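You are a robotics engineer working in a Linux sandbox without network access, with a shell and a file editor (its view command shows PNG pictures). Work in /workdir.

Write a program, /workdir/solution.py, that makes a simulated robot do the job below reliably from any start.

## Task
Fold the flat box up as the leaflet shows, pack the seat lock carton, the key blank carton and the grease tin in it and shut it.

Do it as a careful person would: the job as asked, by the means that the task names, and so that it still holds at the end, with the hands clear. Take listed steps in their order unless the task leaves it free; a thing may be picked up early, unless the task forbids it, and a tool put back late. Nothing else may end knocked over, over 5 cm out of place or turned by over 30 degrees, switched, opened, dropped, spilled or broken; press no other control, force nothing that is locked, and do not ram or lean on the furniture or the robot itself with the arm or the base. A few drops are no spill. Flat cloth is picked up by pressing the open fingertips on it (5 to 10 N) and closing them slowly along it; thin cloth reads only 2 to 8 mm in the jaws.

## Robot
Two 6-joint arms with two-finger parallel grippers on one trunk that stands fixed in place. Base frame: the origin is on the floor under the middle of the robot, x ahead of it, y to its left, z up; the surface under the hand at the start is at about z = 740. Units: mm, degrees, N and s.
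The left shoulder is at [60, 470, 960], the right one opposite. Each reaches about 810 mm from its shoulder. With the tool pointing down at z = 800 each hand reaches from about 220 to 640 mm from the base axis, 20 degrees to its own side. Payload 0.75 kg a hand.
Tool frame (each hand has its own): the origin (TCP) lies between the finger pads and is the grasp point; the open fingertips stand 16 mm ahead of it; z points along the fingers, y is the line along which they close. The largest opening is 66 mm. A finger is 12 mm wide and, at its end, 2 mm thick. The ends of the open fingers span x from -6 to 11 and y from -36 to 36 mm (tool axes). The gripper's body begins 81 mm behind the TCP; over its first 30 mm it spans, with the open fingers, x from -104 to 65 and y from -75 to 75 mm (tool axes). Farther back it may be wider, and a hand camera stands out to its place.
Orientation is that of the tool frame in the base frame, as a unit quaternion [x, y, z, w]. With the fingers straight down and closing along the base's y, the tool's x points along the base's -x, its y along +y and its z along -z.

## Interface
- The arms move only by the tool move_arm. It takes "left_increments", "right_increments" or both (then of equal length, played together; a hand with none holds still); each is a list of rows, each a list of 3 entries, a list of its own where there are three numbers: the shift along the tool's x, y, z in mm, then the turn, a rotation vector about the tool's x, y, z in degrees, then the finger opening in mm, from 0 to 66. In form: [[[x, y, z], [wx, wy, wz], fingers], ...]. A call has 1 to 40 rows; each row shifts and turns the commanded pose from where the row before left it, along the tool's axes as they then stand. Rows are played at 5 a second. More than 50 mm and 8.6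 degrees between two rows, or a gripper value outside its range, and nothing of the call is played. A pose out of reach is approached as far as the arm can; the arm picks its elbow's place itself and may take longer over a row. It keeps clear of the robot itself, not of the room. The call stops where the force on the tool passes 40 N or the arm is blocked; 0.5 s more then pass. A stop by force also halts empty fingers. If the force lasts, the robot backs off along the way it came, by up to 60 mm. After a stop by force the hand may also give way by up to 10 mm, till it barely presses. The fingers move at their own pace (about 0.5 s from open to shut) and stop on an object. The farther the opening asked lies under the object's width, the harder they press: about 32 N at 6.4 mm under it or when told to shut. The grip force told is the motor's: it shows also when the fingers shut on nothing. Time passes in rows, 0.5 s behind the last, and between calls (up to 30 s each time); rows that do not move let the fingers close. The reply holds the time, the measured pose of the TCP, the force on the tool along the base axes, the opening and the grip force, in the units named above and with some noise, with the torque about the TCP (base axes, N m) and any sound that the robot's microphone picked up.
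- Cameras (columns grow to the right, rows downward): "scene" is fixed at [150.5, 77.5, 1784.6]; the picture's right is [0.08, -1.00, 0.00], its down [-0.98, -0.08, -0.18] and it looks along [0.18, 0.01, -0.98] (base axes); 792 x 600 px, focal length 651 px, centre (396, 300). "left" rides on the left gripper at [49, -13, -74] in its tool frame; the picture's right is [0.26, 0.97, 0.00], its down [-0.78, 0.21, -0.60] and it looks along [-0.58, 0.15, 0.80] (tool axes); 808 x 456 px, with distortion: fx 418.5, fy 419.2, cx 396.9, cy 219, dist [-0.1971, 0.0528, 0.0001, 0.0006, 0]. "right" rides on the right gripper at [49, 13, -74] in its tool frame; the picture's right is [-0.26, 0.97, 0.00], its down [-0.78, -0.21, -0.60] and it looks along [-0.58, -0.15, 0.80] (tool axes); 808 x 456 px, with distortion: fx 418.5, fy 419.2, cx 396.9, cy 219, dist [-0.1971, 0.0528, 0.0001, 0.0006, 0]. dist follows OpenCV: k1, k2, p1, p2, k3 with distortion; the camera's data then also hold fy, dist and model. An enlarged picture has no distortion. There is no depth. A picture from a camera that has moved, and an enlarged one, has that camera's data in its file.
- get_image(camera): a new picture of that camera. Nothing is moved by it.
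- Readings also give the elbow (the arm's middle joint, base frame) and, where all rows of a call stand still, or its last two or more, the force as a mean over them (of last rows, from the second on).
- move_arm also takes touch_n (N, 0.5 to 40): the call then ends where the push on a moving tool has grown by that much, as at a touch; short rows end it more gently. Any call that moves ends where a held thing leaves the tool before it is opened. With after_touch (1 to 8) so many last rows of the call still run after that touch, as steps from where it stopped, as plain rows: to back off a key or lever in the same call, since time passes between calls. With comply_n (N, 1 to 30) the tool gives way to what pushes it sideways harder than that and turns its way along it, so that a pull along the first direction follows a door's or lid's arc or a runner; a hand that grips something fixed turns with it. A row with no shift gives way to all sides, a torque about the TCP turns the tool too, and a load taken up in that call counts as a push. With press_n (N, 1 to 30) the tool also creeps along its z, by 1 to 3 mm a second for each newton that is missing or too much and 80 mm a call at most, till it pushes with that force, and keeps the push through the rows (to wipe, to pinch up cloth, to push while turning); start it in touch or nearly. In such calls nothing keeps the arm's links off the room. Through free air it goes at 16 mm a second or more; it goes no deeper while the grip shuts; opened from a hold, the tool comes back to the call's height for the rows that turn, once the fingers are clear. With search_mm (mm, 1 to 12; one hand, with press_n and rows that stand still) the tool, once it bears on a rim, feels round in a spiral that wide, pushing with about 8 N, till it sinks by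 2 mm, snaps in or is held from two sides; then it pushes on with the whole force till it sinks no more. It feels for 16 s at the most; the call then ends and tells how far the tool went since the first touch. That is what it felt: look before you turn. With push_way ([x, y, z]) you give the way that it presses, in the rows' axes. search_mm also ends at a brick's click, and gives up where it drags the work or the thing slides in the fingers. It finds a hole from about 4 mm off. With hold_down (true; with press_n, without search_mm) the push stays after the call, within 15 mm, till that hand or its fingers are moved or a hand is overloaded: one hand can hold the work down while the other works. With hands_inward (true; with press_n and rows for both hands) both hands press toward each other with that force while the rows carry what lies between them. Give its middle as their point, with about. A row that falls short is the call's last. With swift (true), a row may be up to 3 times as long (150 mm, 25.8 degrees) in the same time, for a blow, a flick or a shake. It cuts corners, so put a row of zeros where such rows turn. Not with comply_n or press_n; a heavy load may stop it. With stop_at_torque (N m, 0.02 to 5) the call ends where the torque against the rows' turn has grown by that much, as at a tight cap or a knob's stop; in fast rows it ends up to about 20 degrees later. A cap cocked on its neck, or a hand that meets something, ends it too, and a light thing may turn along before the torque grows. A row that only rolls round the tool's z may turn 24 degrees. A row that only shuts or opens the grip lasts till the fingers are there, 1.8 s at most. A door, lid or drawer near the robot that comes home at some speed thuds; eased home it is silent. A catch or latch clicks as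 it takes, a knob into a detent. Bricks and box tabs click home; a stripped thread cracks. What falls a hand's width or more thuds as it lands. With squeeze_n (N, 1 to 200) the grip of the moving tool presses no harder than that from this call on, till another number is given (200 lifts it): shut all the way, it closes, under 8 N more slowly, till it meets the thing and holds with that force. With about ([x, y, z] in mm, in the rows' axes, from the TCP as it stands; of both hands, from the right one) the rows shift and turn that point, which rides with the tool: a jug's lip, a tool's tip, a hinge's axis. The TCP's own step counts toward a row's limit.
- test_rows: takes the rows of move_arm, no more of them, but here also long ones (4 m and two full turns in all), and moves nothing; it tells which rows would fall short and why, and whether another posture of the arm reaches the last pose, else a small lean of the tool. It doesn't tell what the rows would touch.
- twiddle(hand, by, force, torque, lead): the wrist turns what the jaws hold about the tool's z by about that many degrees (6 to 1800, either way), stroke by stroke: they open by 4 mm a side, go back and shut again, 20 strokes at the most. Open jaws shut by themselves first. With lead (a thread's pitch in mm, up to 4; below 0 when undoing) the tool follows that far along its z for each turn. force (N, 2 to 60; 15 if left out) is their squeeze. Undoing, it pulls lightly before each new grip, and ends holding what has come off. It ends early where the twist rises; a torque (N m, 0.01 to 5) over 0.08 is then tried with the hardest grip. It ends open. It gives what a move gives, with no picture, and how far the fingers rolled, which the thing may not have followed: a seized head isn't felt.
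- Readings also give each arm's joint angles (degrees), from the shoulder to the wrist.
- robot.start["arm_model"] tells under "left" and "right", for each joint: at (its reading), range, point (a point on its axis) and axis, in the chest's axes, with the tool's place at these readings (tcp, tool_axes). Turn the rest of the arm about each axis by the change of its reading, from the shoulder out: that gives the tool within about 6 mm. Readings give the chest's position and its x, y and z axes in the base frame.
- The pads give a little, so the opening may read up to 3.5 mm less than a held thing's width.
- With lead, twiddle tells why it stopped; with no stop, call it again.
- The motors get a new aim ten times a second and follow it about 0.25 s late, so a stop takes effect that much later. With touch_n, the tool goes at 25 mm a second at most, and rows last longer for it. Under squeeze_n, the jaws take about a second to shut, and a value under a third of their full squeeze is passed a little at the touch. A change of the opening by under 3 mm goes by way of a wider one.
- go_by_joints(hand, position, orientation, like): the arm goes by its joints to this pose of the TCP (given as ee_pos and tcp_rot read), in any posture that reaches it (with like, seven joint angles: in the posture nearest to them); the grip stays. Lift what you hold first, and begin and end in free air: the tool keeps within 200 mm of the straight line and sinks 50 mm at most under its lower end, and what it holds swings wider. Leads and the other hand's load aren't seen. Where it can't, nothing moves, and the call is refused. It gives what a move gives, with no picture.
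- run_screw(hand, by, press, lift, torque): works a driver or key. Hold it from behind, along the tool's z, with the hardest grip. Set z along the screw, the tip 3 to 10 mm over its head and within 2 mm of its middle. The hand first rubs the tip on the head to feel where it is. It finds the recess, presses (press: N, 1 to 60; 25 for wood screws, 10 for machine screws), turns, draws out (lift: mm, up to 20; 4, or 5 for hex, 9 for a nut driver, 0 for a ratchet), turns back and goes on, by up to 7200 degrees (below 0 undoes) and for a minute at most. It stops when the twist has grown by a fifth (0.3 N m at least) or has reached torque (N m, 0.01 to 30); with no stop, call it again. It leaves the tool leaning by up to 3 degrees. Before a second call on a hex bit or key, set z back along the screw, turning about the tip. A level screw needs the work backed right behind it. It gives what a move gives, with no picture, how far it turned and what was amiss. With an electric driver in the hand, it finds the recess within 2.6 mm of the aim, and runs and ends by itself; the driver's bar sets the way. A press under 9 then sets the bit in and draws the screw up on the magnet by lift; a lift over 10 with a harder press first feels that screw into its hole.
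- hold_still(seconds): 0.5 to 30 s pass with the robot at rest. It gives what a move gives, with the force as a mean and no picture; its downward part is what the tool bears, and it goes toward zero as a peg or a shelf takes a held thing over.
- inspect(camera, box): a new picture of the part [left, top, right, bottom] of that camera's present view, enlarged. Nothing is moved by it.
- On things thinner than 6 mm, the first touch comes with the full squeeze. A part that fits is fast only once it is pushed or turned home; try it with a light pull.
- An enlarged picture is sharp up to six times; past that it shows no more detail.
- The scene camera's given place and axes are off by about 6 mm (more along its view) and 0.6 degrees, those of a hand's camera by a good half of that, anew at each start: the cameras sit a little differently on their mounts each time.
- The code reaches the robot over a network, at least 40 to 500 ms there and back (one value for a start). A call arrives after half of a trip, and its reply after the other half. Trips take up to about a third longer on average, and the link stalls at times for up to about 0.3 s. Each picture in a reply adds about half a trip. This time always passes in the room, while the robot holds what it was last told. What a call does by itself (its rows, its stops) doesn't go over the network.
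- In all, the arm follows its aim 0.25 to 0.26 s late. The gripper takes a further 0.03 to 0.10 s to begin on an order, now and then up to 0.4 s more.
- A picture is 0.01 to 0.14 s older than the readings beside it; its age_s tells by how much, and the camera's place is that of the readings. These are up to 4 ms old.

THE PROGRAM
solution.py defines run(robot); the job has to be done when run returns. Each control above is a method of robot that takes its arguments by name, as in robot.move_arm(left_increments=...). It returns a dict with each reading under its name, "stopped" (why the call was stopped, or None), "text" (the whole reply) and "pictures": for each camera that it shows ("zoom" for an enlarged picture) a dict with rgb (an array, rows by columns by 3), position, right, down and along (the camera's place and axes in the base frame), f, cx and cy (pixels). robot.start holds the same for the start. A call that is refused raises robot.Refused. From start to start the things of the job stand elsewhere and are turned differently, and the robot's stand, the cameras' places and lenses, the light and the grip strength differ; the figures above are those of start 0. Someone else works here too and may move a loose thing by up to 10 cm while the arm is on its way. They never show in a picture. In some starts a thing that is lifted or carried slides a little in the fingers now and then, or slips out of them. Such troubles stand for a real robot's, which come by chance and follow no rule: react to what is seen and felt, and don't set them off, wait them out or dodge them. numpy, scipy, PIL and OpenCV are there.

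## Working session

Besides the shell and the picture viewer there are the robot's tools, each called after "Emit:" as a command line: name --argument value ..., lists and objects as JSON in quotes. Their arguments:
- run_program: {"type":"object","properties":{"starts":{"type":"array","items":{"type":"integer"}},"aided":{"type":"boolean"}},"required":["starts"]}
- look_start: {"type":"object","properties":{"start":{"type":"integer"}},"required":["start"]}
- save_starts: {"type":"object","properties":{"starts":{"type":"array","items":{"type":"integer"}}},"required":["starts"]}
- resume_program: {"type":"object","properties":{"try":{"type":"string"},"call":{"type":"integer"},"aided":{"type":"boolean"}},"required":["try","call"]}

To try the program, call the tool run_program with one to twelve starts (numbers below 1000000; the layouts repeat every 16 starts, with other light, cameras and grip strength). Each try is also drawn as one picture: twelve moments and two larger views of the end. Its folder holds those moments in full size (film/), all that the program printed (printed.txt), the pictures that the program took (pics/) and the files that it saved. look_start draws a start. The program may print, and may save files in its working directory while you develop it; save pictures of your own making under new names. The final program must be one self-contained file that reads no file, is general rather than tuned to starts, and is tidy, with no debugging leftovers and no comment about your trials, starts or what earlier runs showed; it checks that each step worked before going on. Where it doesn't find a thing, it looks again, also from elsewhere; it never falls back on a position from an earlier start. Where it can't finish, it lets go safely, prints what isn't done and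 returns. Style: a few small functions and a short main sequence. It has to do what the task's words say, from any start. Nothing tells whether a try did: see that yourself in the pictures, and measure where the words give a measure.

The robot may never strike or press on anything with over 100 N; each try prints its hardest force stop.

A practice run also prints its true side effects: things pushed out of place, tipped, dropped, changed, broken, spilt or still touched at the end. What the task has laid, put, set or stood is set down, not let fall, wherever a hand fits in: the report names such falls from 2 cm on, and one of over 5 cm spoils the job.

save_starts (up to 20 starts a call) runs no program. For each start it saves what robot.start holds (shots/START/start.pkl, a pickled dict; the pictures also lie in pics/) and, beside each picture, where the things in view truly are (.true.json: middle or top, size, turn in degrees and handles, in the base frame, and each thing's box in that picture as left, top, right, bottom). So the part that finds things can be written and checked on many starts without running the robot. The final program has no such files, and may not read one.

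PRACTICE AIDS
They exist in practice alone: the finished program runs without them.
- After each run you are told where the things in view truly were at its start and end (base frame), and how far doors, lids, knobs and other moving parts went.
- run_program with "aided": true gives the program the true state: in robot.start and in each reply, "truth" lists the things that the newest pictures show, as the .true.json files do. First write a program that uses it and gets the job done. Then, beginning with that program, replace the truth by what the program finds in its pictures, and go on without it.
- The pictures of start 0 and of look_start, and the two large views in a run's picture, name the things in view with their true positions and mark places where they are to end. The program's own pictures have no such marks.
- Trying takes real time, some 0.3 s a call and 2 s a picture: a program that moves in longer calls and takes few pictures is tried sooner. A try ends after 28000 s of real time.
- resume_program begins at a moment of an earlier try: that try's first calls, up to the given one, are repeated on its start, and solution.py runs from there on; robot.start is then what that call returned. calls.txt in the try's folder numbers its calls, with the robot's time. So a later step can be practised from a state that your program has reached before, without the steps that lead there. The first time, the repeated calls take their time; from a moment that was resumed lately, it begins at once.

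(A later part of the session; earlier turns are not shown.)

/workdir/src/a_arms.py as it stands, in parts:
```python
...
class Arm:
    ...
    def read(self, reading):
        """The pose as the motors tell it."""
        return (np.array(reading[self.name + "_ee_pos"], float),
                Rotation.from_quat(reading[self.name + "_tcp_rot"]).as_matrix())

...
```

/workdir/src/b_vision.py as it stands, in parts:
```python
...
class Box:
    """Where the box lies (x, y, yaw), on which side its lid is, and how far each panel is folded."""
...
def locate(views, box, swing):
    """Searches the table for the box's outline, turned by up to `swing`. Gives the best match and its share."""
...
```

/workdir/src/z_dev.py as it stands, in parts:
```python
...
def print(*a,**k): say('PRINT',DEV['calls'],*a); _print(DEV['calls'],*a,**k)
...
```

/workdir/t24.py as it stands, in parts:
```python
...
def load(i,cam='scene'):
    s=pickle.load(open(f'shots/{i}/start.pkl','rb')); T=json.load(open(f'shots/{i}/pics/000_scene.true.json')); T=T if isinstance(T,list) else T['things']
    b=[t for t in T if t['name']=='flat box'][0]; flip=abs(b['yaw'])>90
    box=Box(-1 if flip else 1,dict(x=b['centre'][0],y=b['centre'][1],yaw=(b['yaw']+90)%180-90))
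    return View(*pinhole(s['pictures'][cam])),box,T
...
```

```bash
cd /workdir; cat src/b_vision.py; cat src/e_main.py; cat t24.py
```

```text
# ------------------------------------------------------------------------------------------------- the box
# Box axes: the origin is on the table under the middle of the base, x points away from the robot and y
# toward the lid. With the lid on the robot's right they are a mirror image, and the arms swap roles.

CARD = 2.8
SIDES = {"far": 1, "near": -1}


class Panel(NamedTuple):
    parent: str
    pivot: tuple
    axis: np.ndarray
    outline: list


def both_halves(half):
    return half + [(-x, y) for x, y in reversed(half)]


def one_half(points, sign):
    return [(sign * x, y) for x, y in points][::sign]


PANELS = {
    "base": Panel(None, (0, 0), X, both_halves([(81.5, -69.1), (81.5, 69.2)])),
    "front": Panel("base", (0, -69.1), -X, both_halves([(83.2, -116), (83.2, -69.1)])),
    "top": Panel("front", (0, -116), -X, both_halves([(79, -122.9), (79, -116)])),
    "inner": Panel("top", (0, -122.9), -X,
                   both_halves([(26, -167), (28, -170.3), (60, -170.3), (62, -167), (76, -167), (79, -122.9)])),
    "back": Panel("base", (0, 69.2), X, both_halves([(81.5, 69.2), (81.5, 116.2)])),
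    "lid": Panel("back", (0, 116.2), X, both_halves([(77.8, 116.2), (77.8, 244)])),
    "flap": Panel("lid", (0, 244), X, both_halves([(72, 244), (60.6, 282.6)])),
}
for _name, _sign in SIDES.items():
    PANELS[_name + " side"] = Panel("base", (81.5 * _sign, 0), -_sign * Y, one_half(
        [(81.5, -66.3), (128.5, -66.3), (128.5, 66.3), (81.5, 66.3)], _sign))
    PANELS[_name + " front ear"] = Panel(_name + " side", (0, -65.7), -X, one_half(
        [(84.6, -125), (117, -125), (126.8, -105.5), (126.8, -65.7), (84.6, -65.7)], _sign))
    PANELS[_name + " back ear"] = Panel(_name + " side", (0, 65.7), X, one_half(
        [(84.6, 65.7), (126.8, 65.7), (126.8, 100.6), (117, 120.2), (84.6, 120.2)], _sign))
    PANELS[_name + " wing"] = Panel("lid", (76.9 * _sign, 0), -_sign * Y, one_half(
        [(76.9, 122.8), (84, 123.7), (92.4, 128.8), (101, 137.6), (108.5, 149.5), (116, 165), (116, 222.3),
         (76.9, 237)], _sign))


def rim_samples():
    """Points along all panels' rims: their panel, place, outward normal and whether the card is cut there."""
    samples = []
    for index, (name, panel) in enumerate(PANELS.items()):
        hinged = [other for other in PANELS.values() if other.parent and (other is panel or other.parent == name)]
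        corners = np.c_[panel.outline, np.zeros(len(panel.outline))]
        for start, end in zip(corners, np.roll(corners, -1, 0)):
            length, along = np.linalg.norm(end - start), unit(end - start)
            for distance in np.linspace(2, length - 2, int(length / 5) + 1) if length > 5 else ():
                point = start + distance * along
                cut = all(np.linalg.norm(np.cross(point - (*other.pivot, 0), other.axis)) > 1.5 for other in hinged)
                samples.append((index, point, np.cross(along, Z), cut))
    return [np.array(column) for column in zip(*samples)]


RIM_PANEL, RIM_POINT, RIM_NORMAL, RIM_CUT = rim_samples()


class Box:
    """Where the box lies (x, y, yaw), on which side its lid is, and how far each panel is folded."""

    def __init__(self, lid, state):
        self.lid, self.state = lid, state
        self.origin = np.array([self["x"], self["y"], TABLE])
        self.axes = turn(self["yaw"] * Z) @ np.diag([1.0, lid, 1.0])
        frames = {None: (self.axes, self.origin)}
        for name, panel in PANELS.items():
            axes, shift = frames[panel.parent]
            fold, pivot = turn(self[name] * panel.axis), np.array([*panel.pivot, CARD / 2])
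            frames[name] = axes @ fold, shift + axes @ (pivot - fold @ pivot)
        self.turns, self.shifts = (np.array(column) for column in zip(*list(frames.values())[1:]))

    def __getitem__(self, name):
        return self.state.get(name, 0.0)

    def changed(self, changes):
        return Box(self.lid, {**self.state, **changes})

    def world(self, way):
        """A way given in box axes, in the base frame."""
        return Way(self.origin + self.axes @ way.place, self.axes @ way.axes @ np.diag([1, self.lid, 1]),
                   way.width, self.axes @ way.force, self.origin + self.axes @ way.point)

    def rim(self, level=CARD / 2, chosen=slice(None)):
        """The rim samples at a level within the card: places, outward normals and their panels' normals."""
        turns = self.turns[RIM_PANEL[chosen]]
        faces = turns[:, :, 2]
        places = np.einsum("nij,nj->ni", turns, RIM_POINT[chosen]) + self.shifts[RIM_PANEL[chosen]]
        return places + np.reshape(level, (-1, 1)) * faces, np.einsum("nij,nj->ni", turns, RIM_NORMAL[chosen]), faces

    def slabs(self):
        """The corners of each panel."""
        return [np.array([(*corner, level) for corner in panel.outline for level in (0, CARD)]) @ axes.T + shift
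                for panel, axes, shift in zip(PANELS.values(), self.turns, self.shifts)]


# ------------------------------------------------------------------------------------------------ pictures

class Camera(NamedTuple):
    """A pinhole camera; its axes are right, down and along."""
    place: np.ndarray
    axes: np.ndarray
    focal: float
    centre: np.ndarray

    def project(self, points):
        local = (points - self.place) @ self.axes
        return self.centre + self.focal * local[..., :2] / np.maximum(local[..., 2:], 10)

    def on_plane(self, pixels, height):
        """Where the rays through these pixels meet a level plane."""
        rays = np.concatenate([pixels - self.centre, np.full((*pixels.shape[:-1], 1), self.focal)], -1) @ self.axes.T
        return self.place + rays * (height - self.place[2]) / rays[..., 2:]


def sample(image, pixels):
    pixels = pixels.astype(np.float32)
    return cv2.remap(image, pixels[..., 0], pixels[..., 1], cv2.INTER_LINEAR)


def disc(radius):
    return cv2.getStructuringElement(cv2.MORPH_ELLIPSE, (2 * int(radius) + 1,) * 2)


def grown(mask, radius):
    return ndimage.distance_transform_edt(~mask) <= radius


def pinhole(picture):
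    """A picture of the robot as colours and a camera without distortion."""
    axes = Rotation.from_matrix(np.stack([picture[name] for name in ("right", "down", "along")], 1)).as_matrix()
    rgb, focal, centre = picture["rgb"], picture["f"], np.array([picture["cx"], picture["cy"]]) - 0.5
    if "dist" in picture:
        lens = np.array([[focal, 0, centre[0]], [0, picture["fy"], centre[1]], [0, 0, 1]])
        focal = 0.9 * focal
        ideal = np.array([[focal, 0, centre[0]], [0, focal, centre[1]], [0, 0, 1]])
        rgb = cv2.undistort(rgb, lens, np.array(picture["dist"], float), None, ideal)
    return rgb, Camera(np.array(picture["position"], float), axes, focal, centre)


class View:
    """A picture, with the colour measures that tell card, table, goods and robot apart."""

    def __init__(self, rgb, camera):
        self.rgb, self.camera = rgb, camera
        self.pixel = (camera.place[2] - TABLE) / camera.focal / max(0.5, -camera.axes[2, 2])  # mm on the table
        self.red, self.green, self.blue = cv2.split(np.log(cv2.GaussianBlur(np.float32(rgb), (0, 0), 0.8) + 4))
        self.tan = self.red - self.blue
        shade = np.percentile(self.red, 85) - self.red
        pink = self.red - 2 * self.green + self.blue  # alike for card and table
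        self.goods = {"red": (pink - np.median(pink[shade < 0.65]) > 0.2) & (self.red - self.green > 0.2),
                      "blue": self.tan < -0.5,
                      "yellow": (self.green - self.blue > 0.62) & (self.red - self.green < 0.4)}
        goods = cv2.morphologyEx(np.any(list(self.goods.values()), 0).astype(np.uint8), cv2.MORPH_OPEN, disc(1))
        grey = self.tan < np.percentile(self.tan[shade < 0.65], 30) + 0.05
        robot = (shade > np.where(grey, 0.65, 1.2)) & (goods == 0)
        self.robot = cv2.dilate(cv2.morphologyEx(robot.astype(np.uint8), cv2.MORPH_OPEN, disc(3)), disc(3)) > 0
        self.clear = ~self.robot & (cv2.dilate(goods, disc(3)) == 0)

    def from_above(self):
        """The table as this camera would show it if it looked straight down, at 4 mm a pixel."""
        place = self.camera.place
        centre = (np.array([640, 760]) - place[1::-1]) / 4
        camera = Camera(place, np.stack([-Y, -X, -Z], 1), (place[2] - TABLE) / 4, centre)
        pixels = np.moveaxis(np.mgrid[:170, :320][::-1], 0, -1)
        smooth = cv2.GaussianBlur(self.rgb, (0, 0), max(0.3, 1.2 / self.pixel))
        return View(sample(smooth, self.camera.project(camera.on_plane(pixels, TABLE))), camera)

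    def covered(self, solids):
        """The pixels that some convex solids cover."""
        mask = np.zeros(self.tan.shape, np.uint8)
        for corners in solids:
            cv2.fillConvexPoly(mask, cv2.convexHull(np.int32(16 * self.camera.project(corners))), 1, shift=4)
        return mask > 0

    def cardness(self, box):
        """From 1 on card to -1 on the table, whose colour is taken from round the box; 0 where it is hidden."""
        inside = self.covered(box.slabs())
        ring = grown(inside, 50 / self.pixel) & ~inside & self.clear
        level = np.percentile(self.tan[ring if ring.any() else self.clear], 40)
        return np.float32(np.clip((self.tan - level - 0.11) / 0.06, -1, 1) * self.clear)

    def flutes(self):
        """High along the dark cut edges of raised card."""
        lines = cv2.morphologyEx(self.red, cv2.MORPH_BLACKHAT, disc(max(2, 3 / self.pixel)))
        lines = cv2.GaussianBlur(lines, (0, 0), 1.2 / self.pixel)
        return np.float32((np.clip(lines / 0.2, 0, 1) - 0.25) * self.clear)


def locate(views, box, swing):
    """Searches the table for the box's outline, turned by up to `swing`. Gives the best match and its share."""
    tops = [view.from_above() for view in views]
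    maps = [cv2.copyMakeBorder(top.cardness(box), *[80] * 4, cv2.BORDER_CONSTANT) for top in tops]
    shifts = 4.0 * np.stack([np.mgrid[80:-81:-1, 80:-81:-1][axis] for axis in (0, 1)], -1)
    best = -np.inf, box
    for spin in np.arange(-swing, swing + 1, 3):
        guess = box.changed({"yaw": box["yaw"] + spin})
        score = area = 0
        for top, cardness in zip(tops, maps):
            inside = top.covered(guess.slabs())
            score = score + cv2.matchTemplate(cardness, np.float32(2.0 * inside - grown(inside, 6)), cv2.TM_CCORR)
            area += grown(inside, 6).sum()
        score = score / area - 2e-4 * (np.linalg.norm(shifts, axis=-1) + 2 * abs(spin)) * (swing < 90)
        if score.max() > best[0]:
            x, y = guess.origin[:2] + shifts.reshape(-1, 2)[score.argmax()]
            best = score.max(), guess.changed({"x": x, "y": y})
    return best[1], best[0]


def find_folds(views, box, expected):
    """Searches the angles of some panels: first on the way to those expected, then each by itself."""
    maps = [(view, view.cardness(box), view.flutes()) for view in views]

    def match(guess, names):
        cut = RIM_CUT & np.isin(RIM_PANEL, [i for i, (name, panel) in enumerate(PANELS.items())
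                                            if name in names or panel.parent in names])
        (places, normals, _), slabs = guess.rim(chosen=cut), guess.slabs()
        total = 0
        for view, cardness, flutes in maps:
            facing = np.clip((unit(view.camera.place - places) * normals).sum(1), 0, 1)
            total += cardness[view.covered(slabs)].sum() * view.pixel ** 2
            total += 30 * facing @ sample(flutes, view.camera.project(places)[None])[0]
        return total

    found = max((box.changed({name: box[name] + share * (angle - box[name]) for name, angle in expected.items()})
                 for share in np.arange(0, 1.4, 0.05)), key=lambda guess: match(guess, expected))
    for name in expected:
        found = max((found.changed({name: max(0.0, found[name] + change)}) for change in range(-24, 25, 3)),
                    key=lambda guess: match(guess, [name]) - 3 * abs(guess[name] - found[name]))
    return found


class Edges(NamedTuple):
    """Where a picture shows some of the box's rim samples, measured across the rim."""
    chosen: np.ndarray
    levels: np.ndarray
    pixels: np.ndarray
    normals: np.ndarray

    def misses(self, camera, box):
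        return ((camera.project(box.rim(self.levels, self.chosen)[0]) - self.pixels) * self.normals).sum(1)


def find_edges(view, box, reach):
    """Looks up to `reach` pixels to either side of the box's outline for the step from card to table."""
    places, normals, faces = box.rim()
    sight = view.camera.place - places
    levels = CARD * (((sight * faces).sum(1) > 0) != ((sight * normals).sum(1) > 0))
    places = box.rim(levels)[0]
    pixels = view.camera.project(places)
    across = unit(view.camera.project(places + np.cross(faces, normals)) - pixels)[:, ::-1] * [1, -1]
    inside = np.float32(view.covered(box.slabs()))
    before, behind = sample(inside, pixels + np.array([-2, 2])[:, None, None] * across)
    across *= np.sign(before - behind)[:, None]
    outer = (abs(before - behind) > 0.5) & (sample(inside, (pixels + 7 * across)[None])[0] == 0)

    offsets = np.arange(-reach - 5, reach + 6)
    probes = pixels[:, None] + offsets[:, None] * across[:, None]
    steps = ndimage.correlate1d(sample(view.tan, probes), np.array([1, 1, 1, 1, 0, -1, -1, -1, -1]) / 4)[:, 4:-4]
    clear = ndimage.minimum_filter1d(sample(np.float32(view.clear), probes), 9)[:, 5:-5] > 0.9
    left, middle, right = steps[:, :-2], steps[:, 1:-1], steps[:, 2:]
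    peaks = (middle >= left) & (middle > right) & (middle > 0.08) & clear
    best = np.arange(len(pixels)), (peaks * np.minimum(middle, 0.3) * (1 - 0.4 * abs(offsets[5:-5]) / reach)).argmax(1)
    found = offsets[5:-5][best[1]] + 0.5 * ((left - right) / (left - 2 * middle + right - 1e-9))[best]
    chosen = np.flatnonzero(outer & peaks.any(1))
    return Edges(chosen, levels[chosen], (pixels + found[:, None] * across)[chosen], across[chosen])


def fit_box(views, box, loose):
    """Fits the box's place and its loose panels to its outline. Also gives how many rim samples agree."""
    names, start = ["x", "y", "yaw", *loose], box
    doubt = np.array([8, 8, 3] + [3] * len(loose))

    def changed(steps):
        return start.changed({name: start[name] + step for name, step in zip(names, steps * doubt)})

    def misses(steps):
        guess = changed(steps)
        return np.concatenate([edges.misses(view.camera, guess) * view.pixel * weight
                               for view, edges, weight in zip(views, found, (1, 0.4, 0.4))] + [steps])

    steps = np.zeros(len(names))
    for reach in (10, 5, 2.5):
        found = [find_edges(view, changed(steps), int(reach / view.pixel) + 1) for view in views]
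        fit = least_squares(misses, steps, bounds=(-5, 5), loss="cauchy", f_scale=reach / 4, xtol=1e-4)
        steps = fit.x
    return changed(steps), (abs(fit.fun[:-len(names)]) < 1).sum()


# --------------------------------------------------------------------------------------------- calibration

class Stand:
    """The mount of the scene camera."""
    name = "scene"
    DOUBT = np.array([4, 4, 8, .5, .5, .5])

    def __init__(self):
        self.error = np.zeros(6)

    def true_camera(self, told, reading, error):
        return told._replace(place=told.place + error[:3], axes=turn(error[3:]) @ told.axes)


class Shot(View):
    """A view from a camera on the stand or on an arm, placed by what is known of that mount's errors."""

    def __init__(self, mount, picture, reading):
        rgb, self.told = pinhole(picture)
        self.mount, self.reading = mount, reading
        super().__init__(rgb, self.camera_for(mount.error))

    def camera_for(self, error):
        return self.mount.true_camera(self.told, self.reading, error)


def adjust(sightings, box, scale):
    """Fits the mounts' errors and the blank's place to the edges seen in some shots."""
    mounts = list(dict.fromkeys(shot.mount for shot in sightings))
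    splits = np.cumsum([len(mount.error) for mount in mounts])

    def unpack(values):
        *errors, place = np.split(values, splits)
        return dict(zip(mounts, errors)), box.changed(dict(zip(("x", "y", "yaw"), place)))

    def misses(values):
        errors, guess = unpack(values)
        seen = np.concatenate([edges.misses(shot.camera_for(errors[shot.mount]), guess)
                               for shot, edges in sightings.items()])
        return np.concatenate([np.arctan(seen / scale) * scale] + [3 * errors[m] / m.DOUBT for m in mounts])

    start = np.concatenate([mount.error for mount in mounts] + [[box["x"], box["y"], box["yaw"]]])
    errors, box = unpack(least_squares(misses, start, max_nfev=8, x_scale="jac").x)
    for shot in sightings:
        shot.mount.error = errors[shot.mount]
        shot.camera = shot.camera_for(shot.mount.error)
    return box


# --------------------------------------------------------------------------------------------------- goods

class Item(NamedTuple):
    """One of the things to pack; where it is, its place is the middle of its underside."""
    name: str
    colour: str
    size: tuple
    place: np.ndarray = None
    yaw: float = 0.0

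    @property
    def round(self):
        return self.size[0] == self.size[1]

    def corners(self):
        ring = np.transpose(cos_sin(np.arange(0, 360, 15))) if self.round else product((-1, 1), repeat=2)
        corners = np.array([(x / 2, y / 2, z) for x, y in ring for z in (0, 1)]) * self.size
        return corners @ turn(self.yaw * Z).T + self.place


ITEMS = (Item("seat lock carton", "blue", (85, 42, 22)), Item("key blank carton", "yellow", (62, 34, 18)),
         Item("grease tin", "red", (44, 44, 20)))


def find_item(view, item):
    """The item as it best fits the largest patch of its colour within reach, or None."""
    mask = cv2.morphologyEx(np.uint8(view.goods[item.colour]), cv2.MORPH_OPEN, disc(0.7 / view.pixel))
    mask = cv2.morphologyEx(mask, cv2.MORPH_CLOSE, disc(max(1, 7 / view.pixel)))
    patches = [hull[:, 0] for hull in map(cv2.convexHull, cv2.findContours(mask, cv2.RETR_EXTERNAL, 1)[0])]
    grounds = [np.float32(view.camera.on_plane(patch, TABLE + item.size[2] / 2)[:, :2]) for patch in patches]
    areas = [cv2.contourArea(ground) * (abs(ground.mean(0) - (450, 0)) < (330, 640)).all() for ground in grounds]
    if max(areas, default=0) < 0.3 * item.size[0] * item.size[1]:
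        return None
    patch, (middle, _, slant) = patches[np.argmax(areas)], cv2.minAreaRect(grounds[np.argmax(areas)])
    ways = np.transpose(cos_sin(np.arange(0, 360, 10)))
    hidden = sample(np.float32(view.robot), (patch[(patch @ ways.T).argmax(0)] + 3 * ways)[None])[0]

    def beyond(values):
        outline = view.camera.project(item._replace(place=values[:3], yaw=values[3]).corners())
        return ((outline @ ways.T).max(0) - (patch @ ways.T).max(0) - values[4]) * view.pixel

    def misses(values):
        """Glare and whatever lies in front take away from the patch, so it may fall short of the outline."""
        gaps = beyond(values)
        gaps = np.where(gaps > 0, np.arctan(gaps) * (1 - 0.6 * hidden), gaps)
        return np.r_[gaps, (values[2] - TABLE) / 3, values[4] - 0.7]

    fit = min((least_squares(misses, [*middle, TABLE, yaw, 0], loss="soft_l1") for yaw in (slant, slant + 90)),
              key=lambda fit: fit.cost)
    agrees = np.mean(abs(beyond(fit.x)) < 1 + view.pixel) > 0.55 and beyond(fit.x).min() > -5
    return item._replace(place=fit.x[:3], yaw=fit.x[3]) if agrees else None


# ------------------------------------------------------------------------------------------------ the job

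class Fold(NamedTuple):
    """An action, where the box lies for it, the angle that a panel must keep after it, and the angles expected."""
    action: object
    y: float
    panel: str
    least: float
    expected: dict


def each_side(action, y, part, least, expected):
    return [Fold(action, y, f"{side} {part}", least, {f"{side} {part}": expected}) for side in SIDES]


WALLS = [*(f"{side} {part}" for part in ("side", "front ear") for side in SIDES), "front", "top", "inner"]
BACK_EARS = [f"{side} back ear" for side in SIDES]
TRAY_FOLDS = [*each_side(raise_side, TRAY_Y, "side", 65, 70),
              *each_side(turn_ear, TRAY_Y, "back ear", 75, 86),
              *each_side(turn_ear, TRAY_Y, "front ear", 55, 70),
              Fold(curl_front, TRAY_Y, "top", 42, {"top": 60}),
              Fold(raise_front, TRAY_Y, "front", 38, {"front": 47})]
LOCKING = Fold(lock_front, TRAY_Y, "front", 83, dict.fromkeys(WALLS, 90))
SEATING = Fold(seat_tabs, TRAY_Y, "front", 83, dict.fromkeys(WALLS[:4], 76) | dict.fromkeys(WALLS[4:], 50))
LID_FOLDS = [*each_side(turn_ear, TRAY_Y, "back ear", 80, 90),
             *each_side(crease_wing, LID_Y, "wing", 80, 92),
             Fold(curl_flap, LID_Y, "flap", 30, {"flap": 44}),
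             Fold(raise_back, PACK_Y, "back", 15, {"back": 24})]
SHUTTING = Fold(shut_lid, LID_Y, "lid", 80, {"back": 88, "lid": 90, "flap": 88})
PLACES = {"seat lock carton": (0, 37, 0), "key blank carton": (34, -19, 0), "grease tin": (-33, -17, 90)}  # x, y, yaw


def attempt(job, step, slack):
    """Carries out an action with the box in its place, and looks at what has come of it."""
    try:
        bring(job, step.y, slack)
        step.action(job, step.panel)
        job.release()
    except Setback as setback:
        print(f"Folding the {step.panel}: {setback}")
        job.withdraw()
    job.look(step.expected)


def fold(job, step):
    """Repeats an action till the pictures show its panel folded far enough."""
    for share in (1, 0.7, 0.7, 0.7, 0.7):
        if job.box[step.panel] < step.least:
            attempt(job, step, share * SLACK)
    if job.box[step.panel] < step.least:
        raise Unfinished(f"the {step.panel} does not stay folded")


def lock(job):
    """Works on the front wall till both its tabs have clicked home. They then hold it and the sides square."""
    for _ in range(10):
        if job.clicks < 2 and job.box["front"] < LOCKING.least:
            attempt(job, LOCKING, SLACK)
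        elif job.clicks < 2:
            attempt(job, SEATING, 3 * SLACK)
    if job.clicks < 2:
        raise Unfinished("the tabs do not click into their slots")
    job.locked = set(WALLS)
    job.box = job.box.changed(dict.fromkeys(WALLS, 90.0) | {ear: min(job.box[ear], 75.0) for ear in BACK_EARS})


def packed_place(job, item):
    x, y, yaw = PLACES[item.name]
    return item._replace(place=job.box.origin + job.box.axes @ (x, y, CARD), yaw=job.box["yaw"] + yaw)


def pack(job):
    """Sets the items on their places in the box, one by one, till all are seen to lie there."""
    for _ in range(12):
        try:
            bring(job, PACK_Y, 0.7 * SLACK)
            goods = search(job, ITEMS)
            job.look()
            job.packed -= {item.name for item in goods
                           if np.linalg.norm(item.place - packed_place(job, item).place) > 15}
            waiting = [item for item in goods if item.name not in job.packed]
            if not waiting:
                return
            item, goals = waiting[0], [packed_place(job, waiting[0])]
            if plan_transfer(job, item, goals):
                transfer(job, item, goals)
                job.packed.add(item.name)
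            else:
                transfer(job, item, free_spots(job, job.table_view().from_above(), item, PACK_Y))
        except Setback as setback:
            print(f"Packing: {setback}")
            job.withdraw()
    raise Unfinished("the goods do not go into the box")


def run(robot):
    job = Job(robot)
    try:
        calibrate(job)
        make_room(job, TRAY_Y)
        for step in TRAY_FOLDS:
            fold(job, step)
        lock(job)
        for step in LID_FOLDS:
            fold(job, step)
        pack(job)
        fold(job, SHUTTING)
        job.park()
        print("The box is folded, packed and shut.")
    except (Unfinished, Setback, robot.Refused) as reason:
        job.withdraw()
        missing = [f"the {item.name} is not packed" for item in ITEMS if item.name not in job.packed]
        print(f"Not done ({reason}):", ", ".join(["the box is not folded"] * (not job.locked) + missing
                                                 + ["the lid is not shut"]))
exec(open('dv.py').read())
np.set_printoptions(precision=2,suppress=True,linewidth=200)
def load(i,cam='scene'):
    s=pickle.load(open(f'shots/{i}/start.pkl','rb')); T=json.load(open(f'shots/{i}/pics/000_scene.true.json')); T=T if isinstance(T,list) else T['things']
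    b=[t for t in T if t['name']=='flat box'][0]; flip=abs(b['yaw'])>90
    box=Box(-1 if flip else 1,dict(x=b['centre'][0],y=b['centre'][1],yaw=(b['yaw']+90)%180-90))
    return View(*pinhole(s['pictures'][cam])),box,T
if __name__=='__main__':
  rows=[]
  for i in sorted(map(int,os.listdir('shots'))):
    v,box,T=load(i); t=v.from_above(); ins=t.covered(box.slabs())
    card=ndimage.binary_erosion(ins,iterations=5)&t.clear; ring=grown(ins,13)&~grown(ins,4)&t.clear
    if card.sum()<50: print(i,'hidden'); continue
    F=np.stack([t.tan,t.red-t.green,t.green-t.blue,t.green],-1); a,b=np.median(F[card],0),np.median(F[ring],0)
    rows.append((i,*a,*b,*(a-b),np.median(t.cardness(box)[card]),locate([v],Box(box.lid,dict(x=410,y=0)),90)[1] if 0 else 0))
  R=np.array(rows); print('diff tan,rg,gb,g: mean',R[:,9:13].mean(0),'sd',R[:,9:13].std(0),'min',R[:,9:13].min(0),'max',R[:,9:13].max(0))
  for r in R[np.argsort(R[:,9])][:10]: print(r)
```

```bash
cd /workdir; cat src/a_arms.py; cat dv.py; cat build
```

```text
"""Folds the flat box, packs the two cartons and the tin in it and shuts it.

Both arms are first calibrated on the flat blank with their hand cameras. From then on a hinged model of the
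box is fitted to the pictures before and after every step, and a step is repeated until they show it done.
Card springs back, so every crease is bent well past the angle that it is to keep.
Units are mm, degrees and N.
"""
import re
from itertools import product
from typing import NamedTuple

import cv2
import numpy as np
from scipy import ndimage
from scipy.optimize import least_squares
from scipy.spatial.transform import Rotation

X, Y, Z = np.eye(3)
ZERO = np.zeros(3)
TABLE = 740.0
DOWN = np.diag([-1.0, 1.0, -1.0])  # tool axes with the fingers down, closing along y
TIP = np.array([3.0, 0.0, 16.0])  # middle between the fingertips, in tool axes


class Setback(Exception):
    """A step went wrong and may be tried again."""


class Unfinished(Exception):
    """The job cannot be finished."""


def turn(vector):
    """Rotation matrix of a rotation vector."""
    return cv2.Rodrigues(np.radians(vector))[0]


def turn_vector(matrix):
    return Rotation.from_matrix(matrix).as_rotvec(degrees=True)


def cos_sin(angle):
    return np.cos(np.radians(angle)), np.sin(np.radians(angle))


def raised(direction, angle):
    """A level direction, swung upward by an angle."""
    cos, sin = cos_sin(angle)
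    return cos * direction + sin * Z


def unit(vector):
    return vector / (np.linalg.norm(vector, axis=-1, keepdims=True) + 1e-9)


# ---------------------------------------------------------------------------------------------------- arms

class Way(NamedTuple):
    """A pose of a hand, its opening, and the force that it is to exert at a point."""
    place: np.ndarray
    axes: np.ndarray
    width: float
    force: np.ndarray = ZERO
    point: np.ndarray = ZERO

    def moved(self, shift):
        return Way(self.place + shift, self.axes, self.width)

    def at_least(self, height):
        return self.moved(max(0.0, TABLE + height - self.place[2]) * Z)


def line(start, end, step=22, swing=5):
    """Evenly spaced ways that lead from one pose to another."""
    shift, spin = end.place - start.place, turn_vector(start.axes.T @ end.axes)
    count = int(np.ceil(max(1, np.linalg.norm(shift) / step, np.linalg.norm(spin) / swing)))
    return [Way(start.place + k * shift, start.axes @ turn(k * spin), end.width)
            for k in np.arange(1, count + 1) / count]


def route(start, end, height):
    """Up to a height over the table and across, till over the end pose."""
    up = start.at_least(height)
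    return line(start, up) + line(up, end.at_least(height), 30, 6)


class Arm:
    """Kinematics of one arm, and the commands that make its soft joints go where they should."""
    HINGES = (Z, Y, Y, X, Y, X)
    LINKS = np.array([(0, 0, 0), (60, 0, 300), (300, 0, 0), (0, 0, 0), (0, 0, 0), (200, 0, 0)], float)
    FLANGE = np.array([[0, 0, 1.0], [0, 1, 0], [-1, 0, 0]])
    LOW = np.array([-175, -104, 32, -175, 6, -175])
    HIGH = np.array([175, 70, 178, 175, 126, 175])
    STIFFNESS = np.radians([80, 250, 200, 50, 100, 12])  # N m per degree
    FRICTION = np.array([[.15, .82, .47, .21, .24, .2], [0, .17, .04, 0, 0, 0]])  # degrees, and per 100 mm of reach
    SAG = np.array([[0, 1.04, .46, 0, 0, 0], [0, .18, .15, 0, 0, 0]])
    DOUBT = np.repeat([2, 2, 5, .5, 3.3, .35], 3)  # of the joints' zeros, the base's pose and the camera's pose

    def __init__(self, name, reading):
        self.name = name
        self.side = 1 if name == "left" else -1
        self.shoulder = np.array([60.0, 470.0 * self.side, 960.0])
        self.error = np.zeros(18)
        self.bias, self.samples = np.zeros((2, 6))
        self.adopt(reading)

    def chain(self, joints):
        """Place and axes of the TCP, and the origin and axis of every joint."""
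        place, axes, origins, hinges = self.shoulder, np.eye(3), [], []
        for angle, hinge, link in zip(joints - [0, 0, 90, 0, 0, 0], self.HINGES, self.LINKS):
            origins.append(place)
            hinges.append(axes @ hinge)
            axes = axes @ turn(angle * hinge)
            place = place + axes @ link
        return place, axes @ self.FLANGE, np.array(origins), np.array(hinges)

    def inverse(self, place, axes):
        wrist = place - 200 * axes[:, 2] - self.shoulder
        span, upper = np.linalg.norm(wrist), np.hypot(60, 300)
        heading, rise = np.degrees([np.arctan2(wrist[1], wrist[0]), np.arcsin(wrist[2] / span)])
        cosines = (span ** 2 + 60 ** 2) / (2 * upper * span), (span ** 2 - 60 ** 2) / (600 * span)
        at_shoulder, at_wrist = np.degrees(np.arccos(np.clip(cosines, -1, 1)))
        lean, pitch = np.degrees(np.arctan2(300, 60)) - rise - at_shoulder, at_wrist - rise
        rest = (turn(heading * Z) @ turn(pitch * Y)).T @ axes @ self.FLANGE.T
        bend = np.arccos(np.clip(rest[0, 0], -1, 1))
        return np.r_[heading, lean, pitch + 90 - lean,
                     np.degrees([np.arctan2(rest[1, 0], -rest[2, 0]), bend, np.arctan2(rest[0, 1], rest[0, 2])])]

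    def read(self, reading):
        """The pose as the motors tell it."""
        return (np.array(reading[self.name + "_ee_pos"], float),
                Rotation.from_quat(reading[self.name + "_tcp_rot"]).as_matrix())

    def true_pose(self, joints, error):
        place, axes = self.chain(joints + error[:6])[:2]
        tilt = turn(error[9:12])
        return self.shoulder + error[6:9] + tilt @ (place - self.shoulder), tilt @ axes

    def measured(self, reading):
        """Where the TCP truly is."""
        return self.true_pose(self.inverse(*self.read(reading)), self.error)[0]

    def true_camera(self, told, reading, error):
        place, axes = self.read(reading)
        true_place, true_axes = self.true_pose(self.inverse(place, axes), error)
        return told._replace(place=true_place + true_axes @ (axes.T @ (told.place - place) + error[12:15]),
                             axes=true_axes @ turn(error[15:]) @ axes.T @ told.axes)

    def solve(self, way):
        """The joint readings at which the hand truly has this pose."""
        back = turn(self.error[9:12]).T
        place = self.shoulder + back @ (way.place - self.shoulder - self.error[6:9])
        return self.inverse(place, back @ way.axes) - self.error[:6]

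    def margin(self, ways):
        """How far a path keeps from the joints' limits; below zero where the arm cannot follow it."""
        joints = np.array([self.solve(way) for way in ways])
        jump = np.abs(np.diff(joints, axis=0)).max(initial=0)
        return min((joints - self.LOW).min() - 1.5, (self.HIGH - joints).min() - 1.5, 60 - jump)

    def hides(self, way, eye, points):
        """The share of some points that the arm would hide from an eye."""
        place, _, origins, _ = self.chain(self.solve(way))
        body = np.linspace(origins[[0, 2, 3]], [origins[2], origins[3], place], 8)
        gaps = np.linalg.norm(np.cross(unit(points - eye)[:, None, None], body - eye), axis=-1)
        return (gaps < (45, 40, 75)).any((1, 2)).mean()

    def aiming(self, axes, target, distance):
        """The pose at which the hand's camera sees a target from some distance, clear of the fingers."""
        sight = np.array([49, -13 * self.side, -74]) + distance * np.array([-.45, .12 * self.side, .88])
        return Way(target - axes @ sight, axes, 66)

    def adopt(self, reading):
        """Takes the arm to be commanded to where it is, as it is at the start and after a stop."""
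        self.joints, self.heading, self.unsure = self.inverse(*self.read(reading)), np.zeros(6), True
        self.opening = float(np.clip(reading[self.name + "_width"], 0, 66))
        self.commanded = self.command(Way(*self.true_pose(self.joints, self.error), self.opening))

    def command(self, way):
        """The pose to ask for: beyond the way by the joints' friction and by what they give under the force."""
        joints = self.solve(way)
        self.heading = np.clip(self.heading + (joints - self.joints) / 0.12, -1, 1)
        self.joints, self.way = joints, way
        change = way.width - self.opening
        if abs(change) > 1.8:  # a step of under 3 mm would go by way of a wider opening
            self.opening = float(np.clip(self.opening + np.sign(change) * max(3.1, abs(change)), 0, 66))
        place, _, origins, hinges = self.chain(joints)
        reach = np.array([1, (np.linalg.norm((origins[3] - origins[0])[:2]) - 450) / 100])
        levers = (place - origins + way.point - way.place) / 1000
        give = (np.cross(levers, way.force) * hinges).sum(1) / self.STIFFNESS
        return self.chain(joints + give + reach @ self.FRICTION * self.heading - reach @ self.SAG - self.bias)[:2]

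    def learn(self, reading):
        """After a free move, takes up what the joints have missed their aim by."""
        miss = self.inverse(*self.read(reading)) - self.joints
        self.unsure |= np.abs(miss).max() > 2
        turned = (np.abs(self.heading) > 0.99) & (not self.unsure)
        self.samples = self.samples + turned
        self.bias = self.bias + turned * np.maximum(0.3, 1 / (self.samples + 0.2)) * np.clip(miss, -1, 1)


def rows_for(step):
    """The rows of move_arm that take each arm to its way."""
    moves = {}
    for arm, way in step.items():
        (place, axes), arm.commanded = arm.commanded, arm.command(way)
        moves[arm] = axes.T @ (arm.commanded[0] - place), turn_vector(axes.T @ arm.commanded[1])
    count = 1 + int(max(max(np.linalg.norm(shift) / 48, np.linalg.norm(spin) / 8.3) for shift, spin in moves.values()))
    return [{arm: [(turn(-spin * k / count) @ shift / count).tolist(), (spin / count).tolist(), arm.opening]
             for arm, (shift, spin) in moves.items()} for k in range(count)]


class Rig:
    """The robot's two arms, moved by their true poses in the base frame."""

    def __init__(self, robot):
        self.robot, self.reading = robot, robot.start
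        self.arms = [Arm(name, robot.start) for name in ("left", "right")]
        self.clicks = 0

    def ask(self, control, **arguments):
        """Calls one of the robot's controls, and counts the clicks that were heard."""
        reply = control(**arguments)
        self.clicks += "".join(re.findall("heard: .*", reply["text"])).count("click")
        return reply

    def send_rows(self, rows, **options):
        """Plays rows for some arms. Tells why they were stopped; both arms are then commanded to where they are."""
        increments = {arm.name + "_increments": [row[arm] for row in rows] for arm in rows[0]}
        self.reading = self.ask(self.robot.move_arm, **increments, **options)
        stop = self.reading["stopped"] or ("out of reach" in self.reading["text"] and "out of reach")
        for arm in self.arms if stop else ():
            arm.adopt(self.reading)
        return stop

    def play(self, paths, carrying=False):
        """Moves arms along lists of ways, together. Card that lets go of a finger is no reason to give up."""
        for arm, ways in paths.items():
            if arm.margin(ways) < 0:
                raise Setback(f"out of the {arm.name} arm's reach")
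        length = max(len(ways) for ways in paths.values())
        steps = [{arm: ways[min(i, len(ways) - 1)] for arm, ways in paths.items()} for i in range(length)]
        rows = [(i, row) for i, step in enumerate(steps) for row in rows_for(step)]
        for first in range(0, len(rows), 40):
            ends = {arm: arm.way for arm in self.arms}
            stop = self.send_rows([row for _, row in rows[first:first + 40]])
            if stop and (carrying or "held thing" not in stop):
                raise Setback(stop)
            if stop:
                row = first + int(re.search(r"stopped in row (\d+)", self.reading["text"]).group(1))
                rest = steps[rows[min(row, len(rows) - 1)][0]:]
                return self.play({arm: [step.get(arm, ends[arm]) for step in rest] for arm in self.arms})

    def glide(self, paths, carrying=False):
        """Moves through free air, which also shows how the joints follow."""
        self.play(paths, carrying)
        for arm in paths:
            arm.learn(self.reading)

    def resume(self, arm):
        """Lets the arm go by its joints to its commanded pose, from which its next rows are then counted."""
        place, axes = arm.commanded
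        posture = np.insert(arm.joints * [-arm.side, 1, 1, -arm.side, 1, -arm.side], 2, 0)  # as the robot counts it
        self.reading = self.ask(self.robot.go_by_joints, hand=arm.name, like=posture.tolist(),
                                position=place.tolist(), orientation=Rotation.from_matrix(axes).as_quat().tolist())
        arm.heading, arm.unsure = np.zeros(6), False

    def go(self, arm, way, step=22):
        self.glide({arm: line(arm.way, way, step)})

    def travel(self, arm, way, height=130, carrying=False):
        """Up, across and down to a pose, slowly at the end."""
        self.glide({arm: route(arm.way, way, height)}, carrying)
        self.glide({arm: line(arm.way, way.moved(12 * Z), 20) + [way.moved(5 * Z), way]}, carrying)

    def grip(self, arm, width, squeeze=200):
        """Moves only the fingers, and tells the opening that they come to."""
        arm.way, arm.opening = arm.way._replace(width=width), width
        self.send_rows([{arm: [[0, 0, 0], [0, 0, 0], width]}], squeeze_n=squeeze)
        return self.reading[arm.name + "_width"]
# offline helpers: load the program and a run's logged pictures
import glob,pickle,json,os,sys,time
for f in sorted(glob.glob('/workdir/src/[a-y]_*.py')): exec(compile(open(f).read(),f,'exec'))
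RESUME=None;OPTIONS={};CHECK=False;OFFLINE=True
exec(open('/workdir/col.py').read().split('def panel_frames')[0])
_s=open('/workdir/src/z_dev.py').read(); exec(_s.split('class Proxy')[0]); exec('def state'+_s.split('def state')[1].split('_init=')[0])
class Run:
    def __init__(s,name):
        s.d=sorted(glob.glob(f'/workdir/runs/{name}*'),key=len)[0]; D=pickle.load(open(s.d+'/dev.pkl','rb')); s.log=D['log']; s.snaps=D['snaps']; s.D=D
        fs=sorted((f for f in glob.glob(s.d+'/pics/*.png') if not os.path.basename(f).startswith('000')),key=lambda f:int(os.path.basename(f).split('_')[0]))
        s.calls=sorted(k for k in s.log if isinstance(k,int)); s.file=dict(zip(s.calls[::-1],fs[::-1])); s.looks=sorted(k[1] for k in s.log if not isinstance(k,int) and k[0]=='look')
    def job(s,st):
        j=Job.__new__(Job); j.arms=[Arm.__new__(Arm) for _ in 'lr']; j.stand=Stand(); restore(j,st); return j
    def job_at(s,call):
        ks=[k for k in s.snaps if k[0]<=call]; return s.job(pickle.loads(s.snaps[max(ks) if ks else min(s.snaps)]))
    def picture(s,call):
        (cam,p),=s.log[call]['pictures'].items(); assert cam in s.file[call],(cam,s.file[call]); return cam,dict(p,rgb=cv2.imread(s.file[call])[...,::-1].copy())
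    def shot(s,call,job):
        cam,p=s.picture(call); return Shot({a.name:a for a in job.arms}.get(cam,job.stand),p,s.log[call]['reading'])
def draw(view,box=None,items=(),color=(0,255,0)):
    im=view.rgb[...,::-1].copy()
    if box is not None:
        for c in box.slabs(): cv2.polylines(im,[np.int32(16*view.camera.project(c[1::2]))],True,color,1,cv2.LINE_AA,4)
    for it in items:
        if it: cv2.polylines(im,[cv2.convexHull(np.int32(16*view.camera.project(it.corners())))],True,(255,0,255),1,cv2.LINE_AA,4)
    return im
def sheet(ims,cols,scale=1,out='/workdir/pics/m.png'):
    ims=[cv2.resize(i,None,fx=scale,fy=scale,interpolation=cv2.INTER_AREA) for i in ims]; h=max(i.shape[0] for i in ims); w=max(i.shape[1] for i in ims)
    S=np.zeros((h*((len(ims)+cols-1)//cols),w*cols,3),np.uint8)
    for k,i in enumerate(ims): S[k//cols*h:k//cols*h+i.shape[0],k%cols*w:k%cols*w+i.shape[1]]=i if i.ndim==3 else i[...,None]
    cv2.imwrite(out,S)
#!/usr/bin/env python3
"""./build final | ./build dev [peek] [stop=action[,panel]] [resume=RUN:CALL] [exp=file] [check]"""
import sys,glob,pickle,base64,os
os.chdir('/workdir'); a=dict((x.split('=',1)+[True])[:2] for x in sys.argv[1:])
s=''.join(open(f).read() for f in sorted(glob.glob('src/[a-y]_*.py')))
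if 'final' not in a:
    res=None
    if 'resume' in a:
        res=[]
        for rc in a['resume'].split(','):
            run,call=rc.split(':'); d=sorted(glob.glob(f'runs/{run}*'),key=len)[0]; snaps=pickle.load(open(d+'/dev.pkl','rb'))['snaps']
            key=max(k for k in snaps if k[0]<=int(call)); t=[float(l.split()[1]) for l in open(d+'/calls.txt') if l.split()[0]==str(key[0])][0]
            res.append((t,base64.b64encode(snaps[key]).decode())); print('resume',os.path.basename(d),key,t)
    opt=dict(peek=a.get('peek',False),stop=tuple(a['stop'].split(',')) if 'stop' in a else None)
    s+=f"\nRESUME={res!r}\nOPTIONS={opt!r}\nCHECK={'check' in a}\nOFFLINE=False\n"+open('col.py').read().split('def panel_frames')[0]+open('src/z_dev.py').read()
    if 'exp' in a: s+=open(a['exp']).read()
open(a.get('out','solution.py'),'w').write(s)
```

```bash
cd /workdir; cat > t25.py <<'EOF'
exec(open('t24.py').read().split("if __name__")[0])
def two(v):
    out=[]
    for lid in (1,-1):
        g=Box(lid,dict(x=410,y=0)); b,s=locate([v],g,90); b2,s2=locate([v],b,9)
        out.append((s2,s,b2))
    return out
for i in sorted(map(int,os.listdir('shots'))):
    v,box,T=load(i); o=two(v); best=max(o,key=lambda o:o[0]); other=min(o,key=lambda o:o[0]); b=best[2]
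    err=np.linalg.norm(b.origin-box.origin)
    if best[1]<0.75 or best[0]<0.75 or err>20 or b.lid!=box.lid: print(i,'first %.2f second %.2f other %.2f err %.0f yaw %.0f lid'%(best[1],best[0],other[0],err,b['yaw']-box['yaw']),b.lid==box.lid,flush=True)
EOF
time python3 t25.py; grep -n "" runs/080_start139/log.txt | head -30; ls runs/080_start139/pics | head -60
```

```text
1 first 0.67 second 0.67 other 0.61 err 1 yaw 0 lid True
2 first 0.75 second 0.77 other 0.67 err 6 yaw 2 lid True
5 first 0.47 second 0.70 other 0.60 err 6 yaw -1 lid True
6 first 0.68 second 0.69 other 0.60 err 6 yaw -1 lid True
8 first 0.61 second 0.61 other 0.52 err 6 yaw -1 lid True
9 first 0.65 second 0.65 other 0.58 err 6 yaw -1 lid True
10 first 0.64 second 0.64 other 0.55 err 2 yaw 2 lid True
11 first 0.72 second 0.72 other 0.66 err 17 yaw 1 lid True
12 first 0.26 second 0.67 other 0.60 err 12 yaw 0 lid True
13 first 0.58 second 0.59 other 0.09 err 5 yaw 1 lid True
14 first 0.70 second 0.70 other 0.63 err 4 yaw 0 lid True
15 first 0.43 second 0.68 other 0.62 err 19 yaw 0 lid True
16 first 0.65 second 0.66 other 0.57 err 2 yaw 0 lid True
17 first 0.15 second 0.71 other 0.66 err 21 yaw 0 lid True
18 first 0.58 second 0.59 other 0.52 err 12 yaw -1 lid True
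19 first 0.54 second 0.54 other 0.48 err 8 yaw -1 lid True
20 first 0.65 second 0.65 other 0.58 err 9 yaw -1 lid True
21 first 0.32 second 0.63 other 0.57 err 23 yaw -1 lid True
23 first 0.66 second 0.67 other 0.57 err 1 yaw 0 lid True
24 first 0.65 second 0.65 other 0.57 err 6 yaw -1 lid True
25 first 0.67 second 0.68 other 0.59 err 10 yaw -1 lid True
26 first 0.47 second 0.47 other 0.41 err 10 yaw 2 lid True
27 first 0.65 second 0.65 other 0.59 err 5 yaw 1 lid True
28 first 0.57 second 0.60 other 0.51 err 7 yaw 0 lid True
29 first 0.30 second 0.70 other 0.63 err 7 yaw 1 lid True
30 first 0.79 second 0.80 other 0.71 err 21 yaw 0 lid True
31 first 0.53 second 0.53 other 0.43 err 5 yaw 0 lid True
36 first 0.60 second 0.60 other 0.55 err 5 yaw -1 lid True
52 first 0.73 second 0.73 other 0.64 err 20 yaw -1 lid True
84 first 0.73 second 0.72 other 0.63 err 1 yaw 2 lid True
101 first 0.56 second 0.93 other 0.83 err 15 yaw -1 lid True
103 first 0.47 second 0.47 other 0.40 err 14 yaw 0 lid True
105 first 0.66 second 0.66 other 0.59 err 19 yaw -1 lid True
106 first 0.70 second 0.70 other 0.61 err 10 yaw -1 lid True
108 first 0.09 second 0.67 other 0.58 err 1 yaw 0 lid True
109 first 0.50 second 0.79 other 0.70 err 1 yaw 1 lid True
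114 first 0.48 second 0.65 other 0.56 err 9 yaw -1 lid True
115 first 0.63 second 0.63 other 0.56 err 15 yaw 2 lid True
116 first 0.59 second 0.59 other 0.53 err 5 yaw -1 lid True
117 first 0.13 second 0.70 other 0.65 err 5 yaw -1 lid True
118 first 0.56 second 0.56 other 0.47 err 8 yaw -1 lid True
119 first 0.67 second 0.67 other 0.58 err 7 yaw 0 lid True
120 first 0.76 second 0.76 other 0.66 err 20 yaw -1 lid True
121 first 0.64 second 0.64 other 0.56 err 12 yaw -1 lid True
122 first 0.53 second 0.53 other 0.46 err 9 yaw 2 lid True
123 first 0.61 second 0.61 other 0.56 err 4 yaw 1 lid True
124 first 0.42 second 0.64 other 0.55 err 11 yaw 0 lid True
125 first 0.32 second 0.74 other 0.67 err 4 yaw 1 lid True
127 first 0.71 second 0.71 other 0.64 err 4 yaw 0 lid True
128 first 0.63 second 0.63 other 0.58 err 8 yaw 0 lid True
129 first 0.48 second 0.66 other 0.57 err 5 yaw 0 lid True
130 first 0.40 second 0.61 other 0.53 err 18 yaw -1 lid True
133 first 0.38 second 0.68 other 0.59 err 9 yaw -1 lid True
134 first 0.55 second 0.55 other 0.47 err 6 yaw -1 lid True
135 first 0.54 second 0.54 other 0.48 err 33 yaw 0 lid True
137 first 0.67 second 0.67 other 0.59 err 18 yaw -1 lid True
139 first 0.60 second 0.60 other 0.55 err 24 yaw 1 lid True
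140 first 0.21 second 0.80 other 0.69 err 16 yaw 0 lid True
141 first 0.49 second 0.74 other 0.64 err 16 yaw 1 lid True
142 first 0.67 second 0.67 other 0.59 err 25 yaw 0 lid True
143 first 0.51 second 0.51 other 0.46 err 6 yaw 0 lid True
145 first 0.72 second 0.72 other 0.66 err 12 yaw 0 lid True
146 first 0.60 second 0.64 other 0.55 err 17 yaw 2 lid True
147 first 0.57 second 0.57 other 0.51 err 9 yaw -1 lid True
148 first 0.64 second 0.64 other 0.56 err 10 yaw -1 lid True
149 first 0.67 second 0.86 other 0.77 err 12 yaw -1 lid True
150 first 0.73 second 0.73 other 0.64 err 3 yaw -1 lid True
151 first 0.78 second 0.78 other 0.68 err 30 yaw 0 lid True
153 first 0.66 second 0.67 other 0.60 err 23 yaw -1 lid True
154 first 0.65 second 0.65 other 0.56 err 9 yaw -1 lid True
155 first 0.73 second 0.73 other 0.66 err 7 yaw 1 lid True
156 first 0.67 second 0.68 other 0.60 err 7 yaw 0 lid True
157 first 0.34 second 0.70 other 0.62 err 4 yaw 1 lid True
158 first 0.59 second 0.59 other 0.55 err 14 yaw 0 lid True
159 first 0.53 second 0.53 other 0.45 err 4 yaw 0 lid True
1:cal 58 (363,-42,-4.0) err(2.3,3.0,-0.0) 
2:scene [ 1.2 -2.4 -2.2 -0.4 -0.4 -0. ]
3:left [ 0.7  0.2  0.3 -1.8 -0.8 -3.6 -1.   2.6  0.7  0.1 -0.5  0.   2.2 -1.  -3.4  0.1 -0.1 -0.1]
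4:right [-0.4  0.1 -0.4  1.8 -0.6  2.6 -0.9  1.2 -0.9  0.3 -0.  -0.   0.9 -0.2 -1.9 -0.4 -0.1  0.1]
5:  room 58
6:  transfer 66 seat lock carton [ 337.  -260.1  739.5] 117 -> [array([ 536., -272.,  740.]), array([ 536., -300.,  740.]), array([ 544., -296.,  740.]), array([ 548., -308.,  740.])]
7:  transfer 86 grease tin [578.5 227.1 740.1] 92 -> [array([ 424., -372.,  740.]), array([ 416., -376.,  740.]), array([ 416., -380.,  740.]), array([ 572., -372.,  740.])]
8:PRINT 86 Putting the grease tin aside: no arm can take the grease tin there
9:  transfer 95 grease tin [578.8 227.4 740.1] 100 -> [array([ 424., -372.,  740.]), array([ 412., -376.,  740.]), array([ 412., -380.,  740.]), array([ 592., -368.,  740.])]
10:PRINT 95 Putting the grease tin aside: no arm can take the grease tin there
11:  transfer 104 grease tin [578.6 227.1 740.1] 84 -> [array([ 424., -372.,  740.]), array([ 416., -376.,  740.]), array([ 416., -380.,  740.]), array([ 572., -372.,  740.])]
12:PRINT 104 Putting the grease tin aside: no arm can take the grease tin there
13:  transfer 113 grease tin [578.4 226.9 740. ] 167 -> [array([ 424., -372.,  740.]), array([ 412., -376.,  740.]), array([ 580., -368.,  740.]), array([ 592., -368.,  740.])]
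14:PRINT 113 Putting the grease tin aside: no arm can take the grease tin there
15:  transfer 122 grease tin [578.7 227.1 740.1] 70 -> [array([ 424., -372.,  740.]), array([ 416., -376.,  740.]), array([ 416., -380.,  740.]), array([ 572., -372.,  740.])]
16:PRINT 122 Putting the grease tin aside: no arm can take the grease tin there
17:  transfer 131 grease tin [578.4 227.  740.1] 83 -> [array([ 424., -372.,  740.]), array([ 412., -376.,  740.]), array([ 412., -380.,  740.]), array([ 592., -368.,  740.])]
18:PRINT 131 Putting the grease tin aside: no arm can take the grease tin there
19:  transfer 140 grease tin [578.4 227.3 740. ] 92 -> [array([ 424., -372.,  740.]), array([ 412., -376.,  740.]), array([ 580., -368.,  740.]), array([ 592., -368.,  740.])]
20:PRINT 140 Putting the grease tin aside: no arm can take the grease tin there
21:PRINT 140 Not done (no room could be made for the box): the box is not folded, the seat lock carton is not packed, the key blank carton is not packed, the grease tin is not packed, the lid is not shut
000_left.json
000_left.png
000_right.json
000_right.png
000_scene.json
000_scene.png
006_scene.json
006_scene.png
010_zoom.json
010_zoom.png
014_left.json
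014_left.png
016_left.json
016_left.png
019_left.json
019_left.png
021_left.json
021_left.png
024_left.json
024_left.png
026_left.json
026_left.png
029_left.json
029_left.png
031_left.json
031_left.png
034_left.json
034_left.png
036_left.json
036_left.png
039_left.json
039_left.png
043_right.json
043_right.png
046_right.json
046_right.png
048_right.json
048_right.png
051_right.json
051_right.png
053_right.json
053_right.png
056_right.json
056_right.png
058_right.json
058_right.png
061_right.json
061_right.png
063_right.json
063_right.png
066_right.json
066_right.png
068_right.json
068_right.png
072_zoom.json
072_zoom.png
076_scene.json
076_scene.png
079_scene.json
079_scene.png
real	1m50.287s
user	1m46.652s
sys	0m0.473s
```

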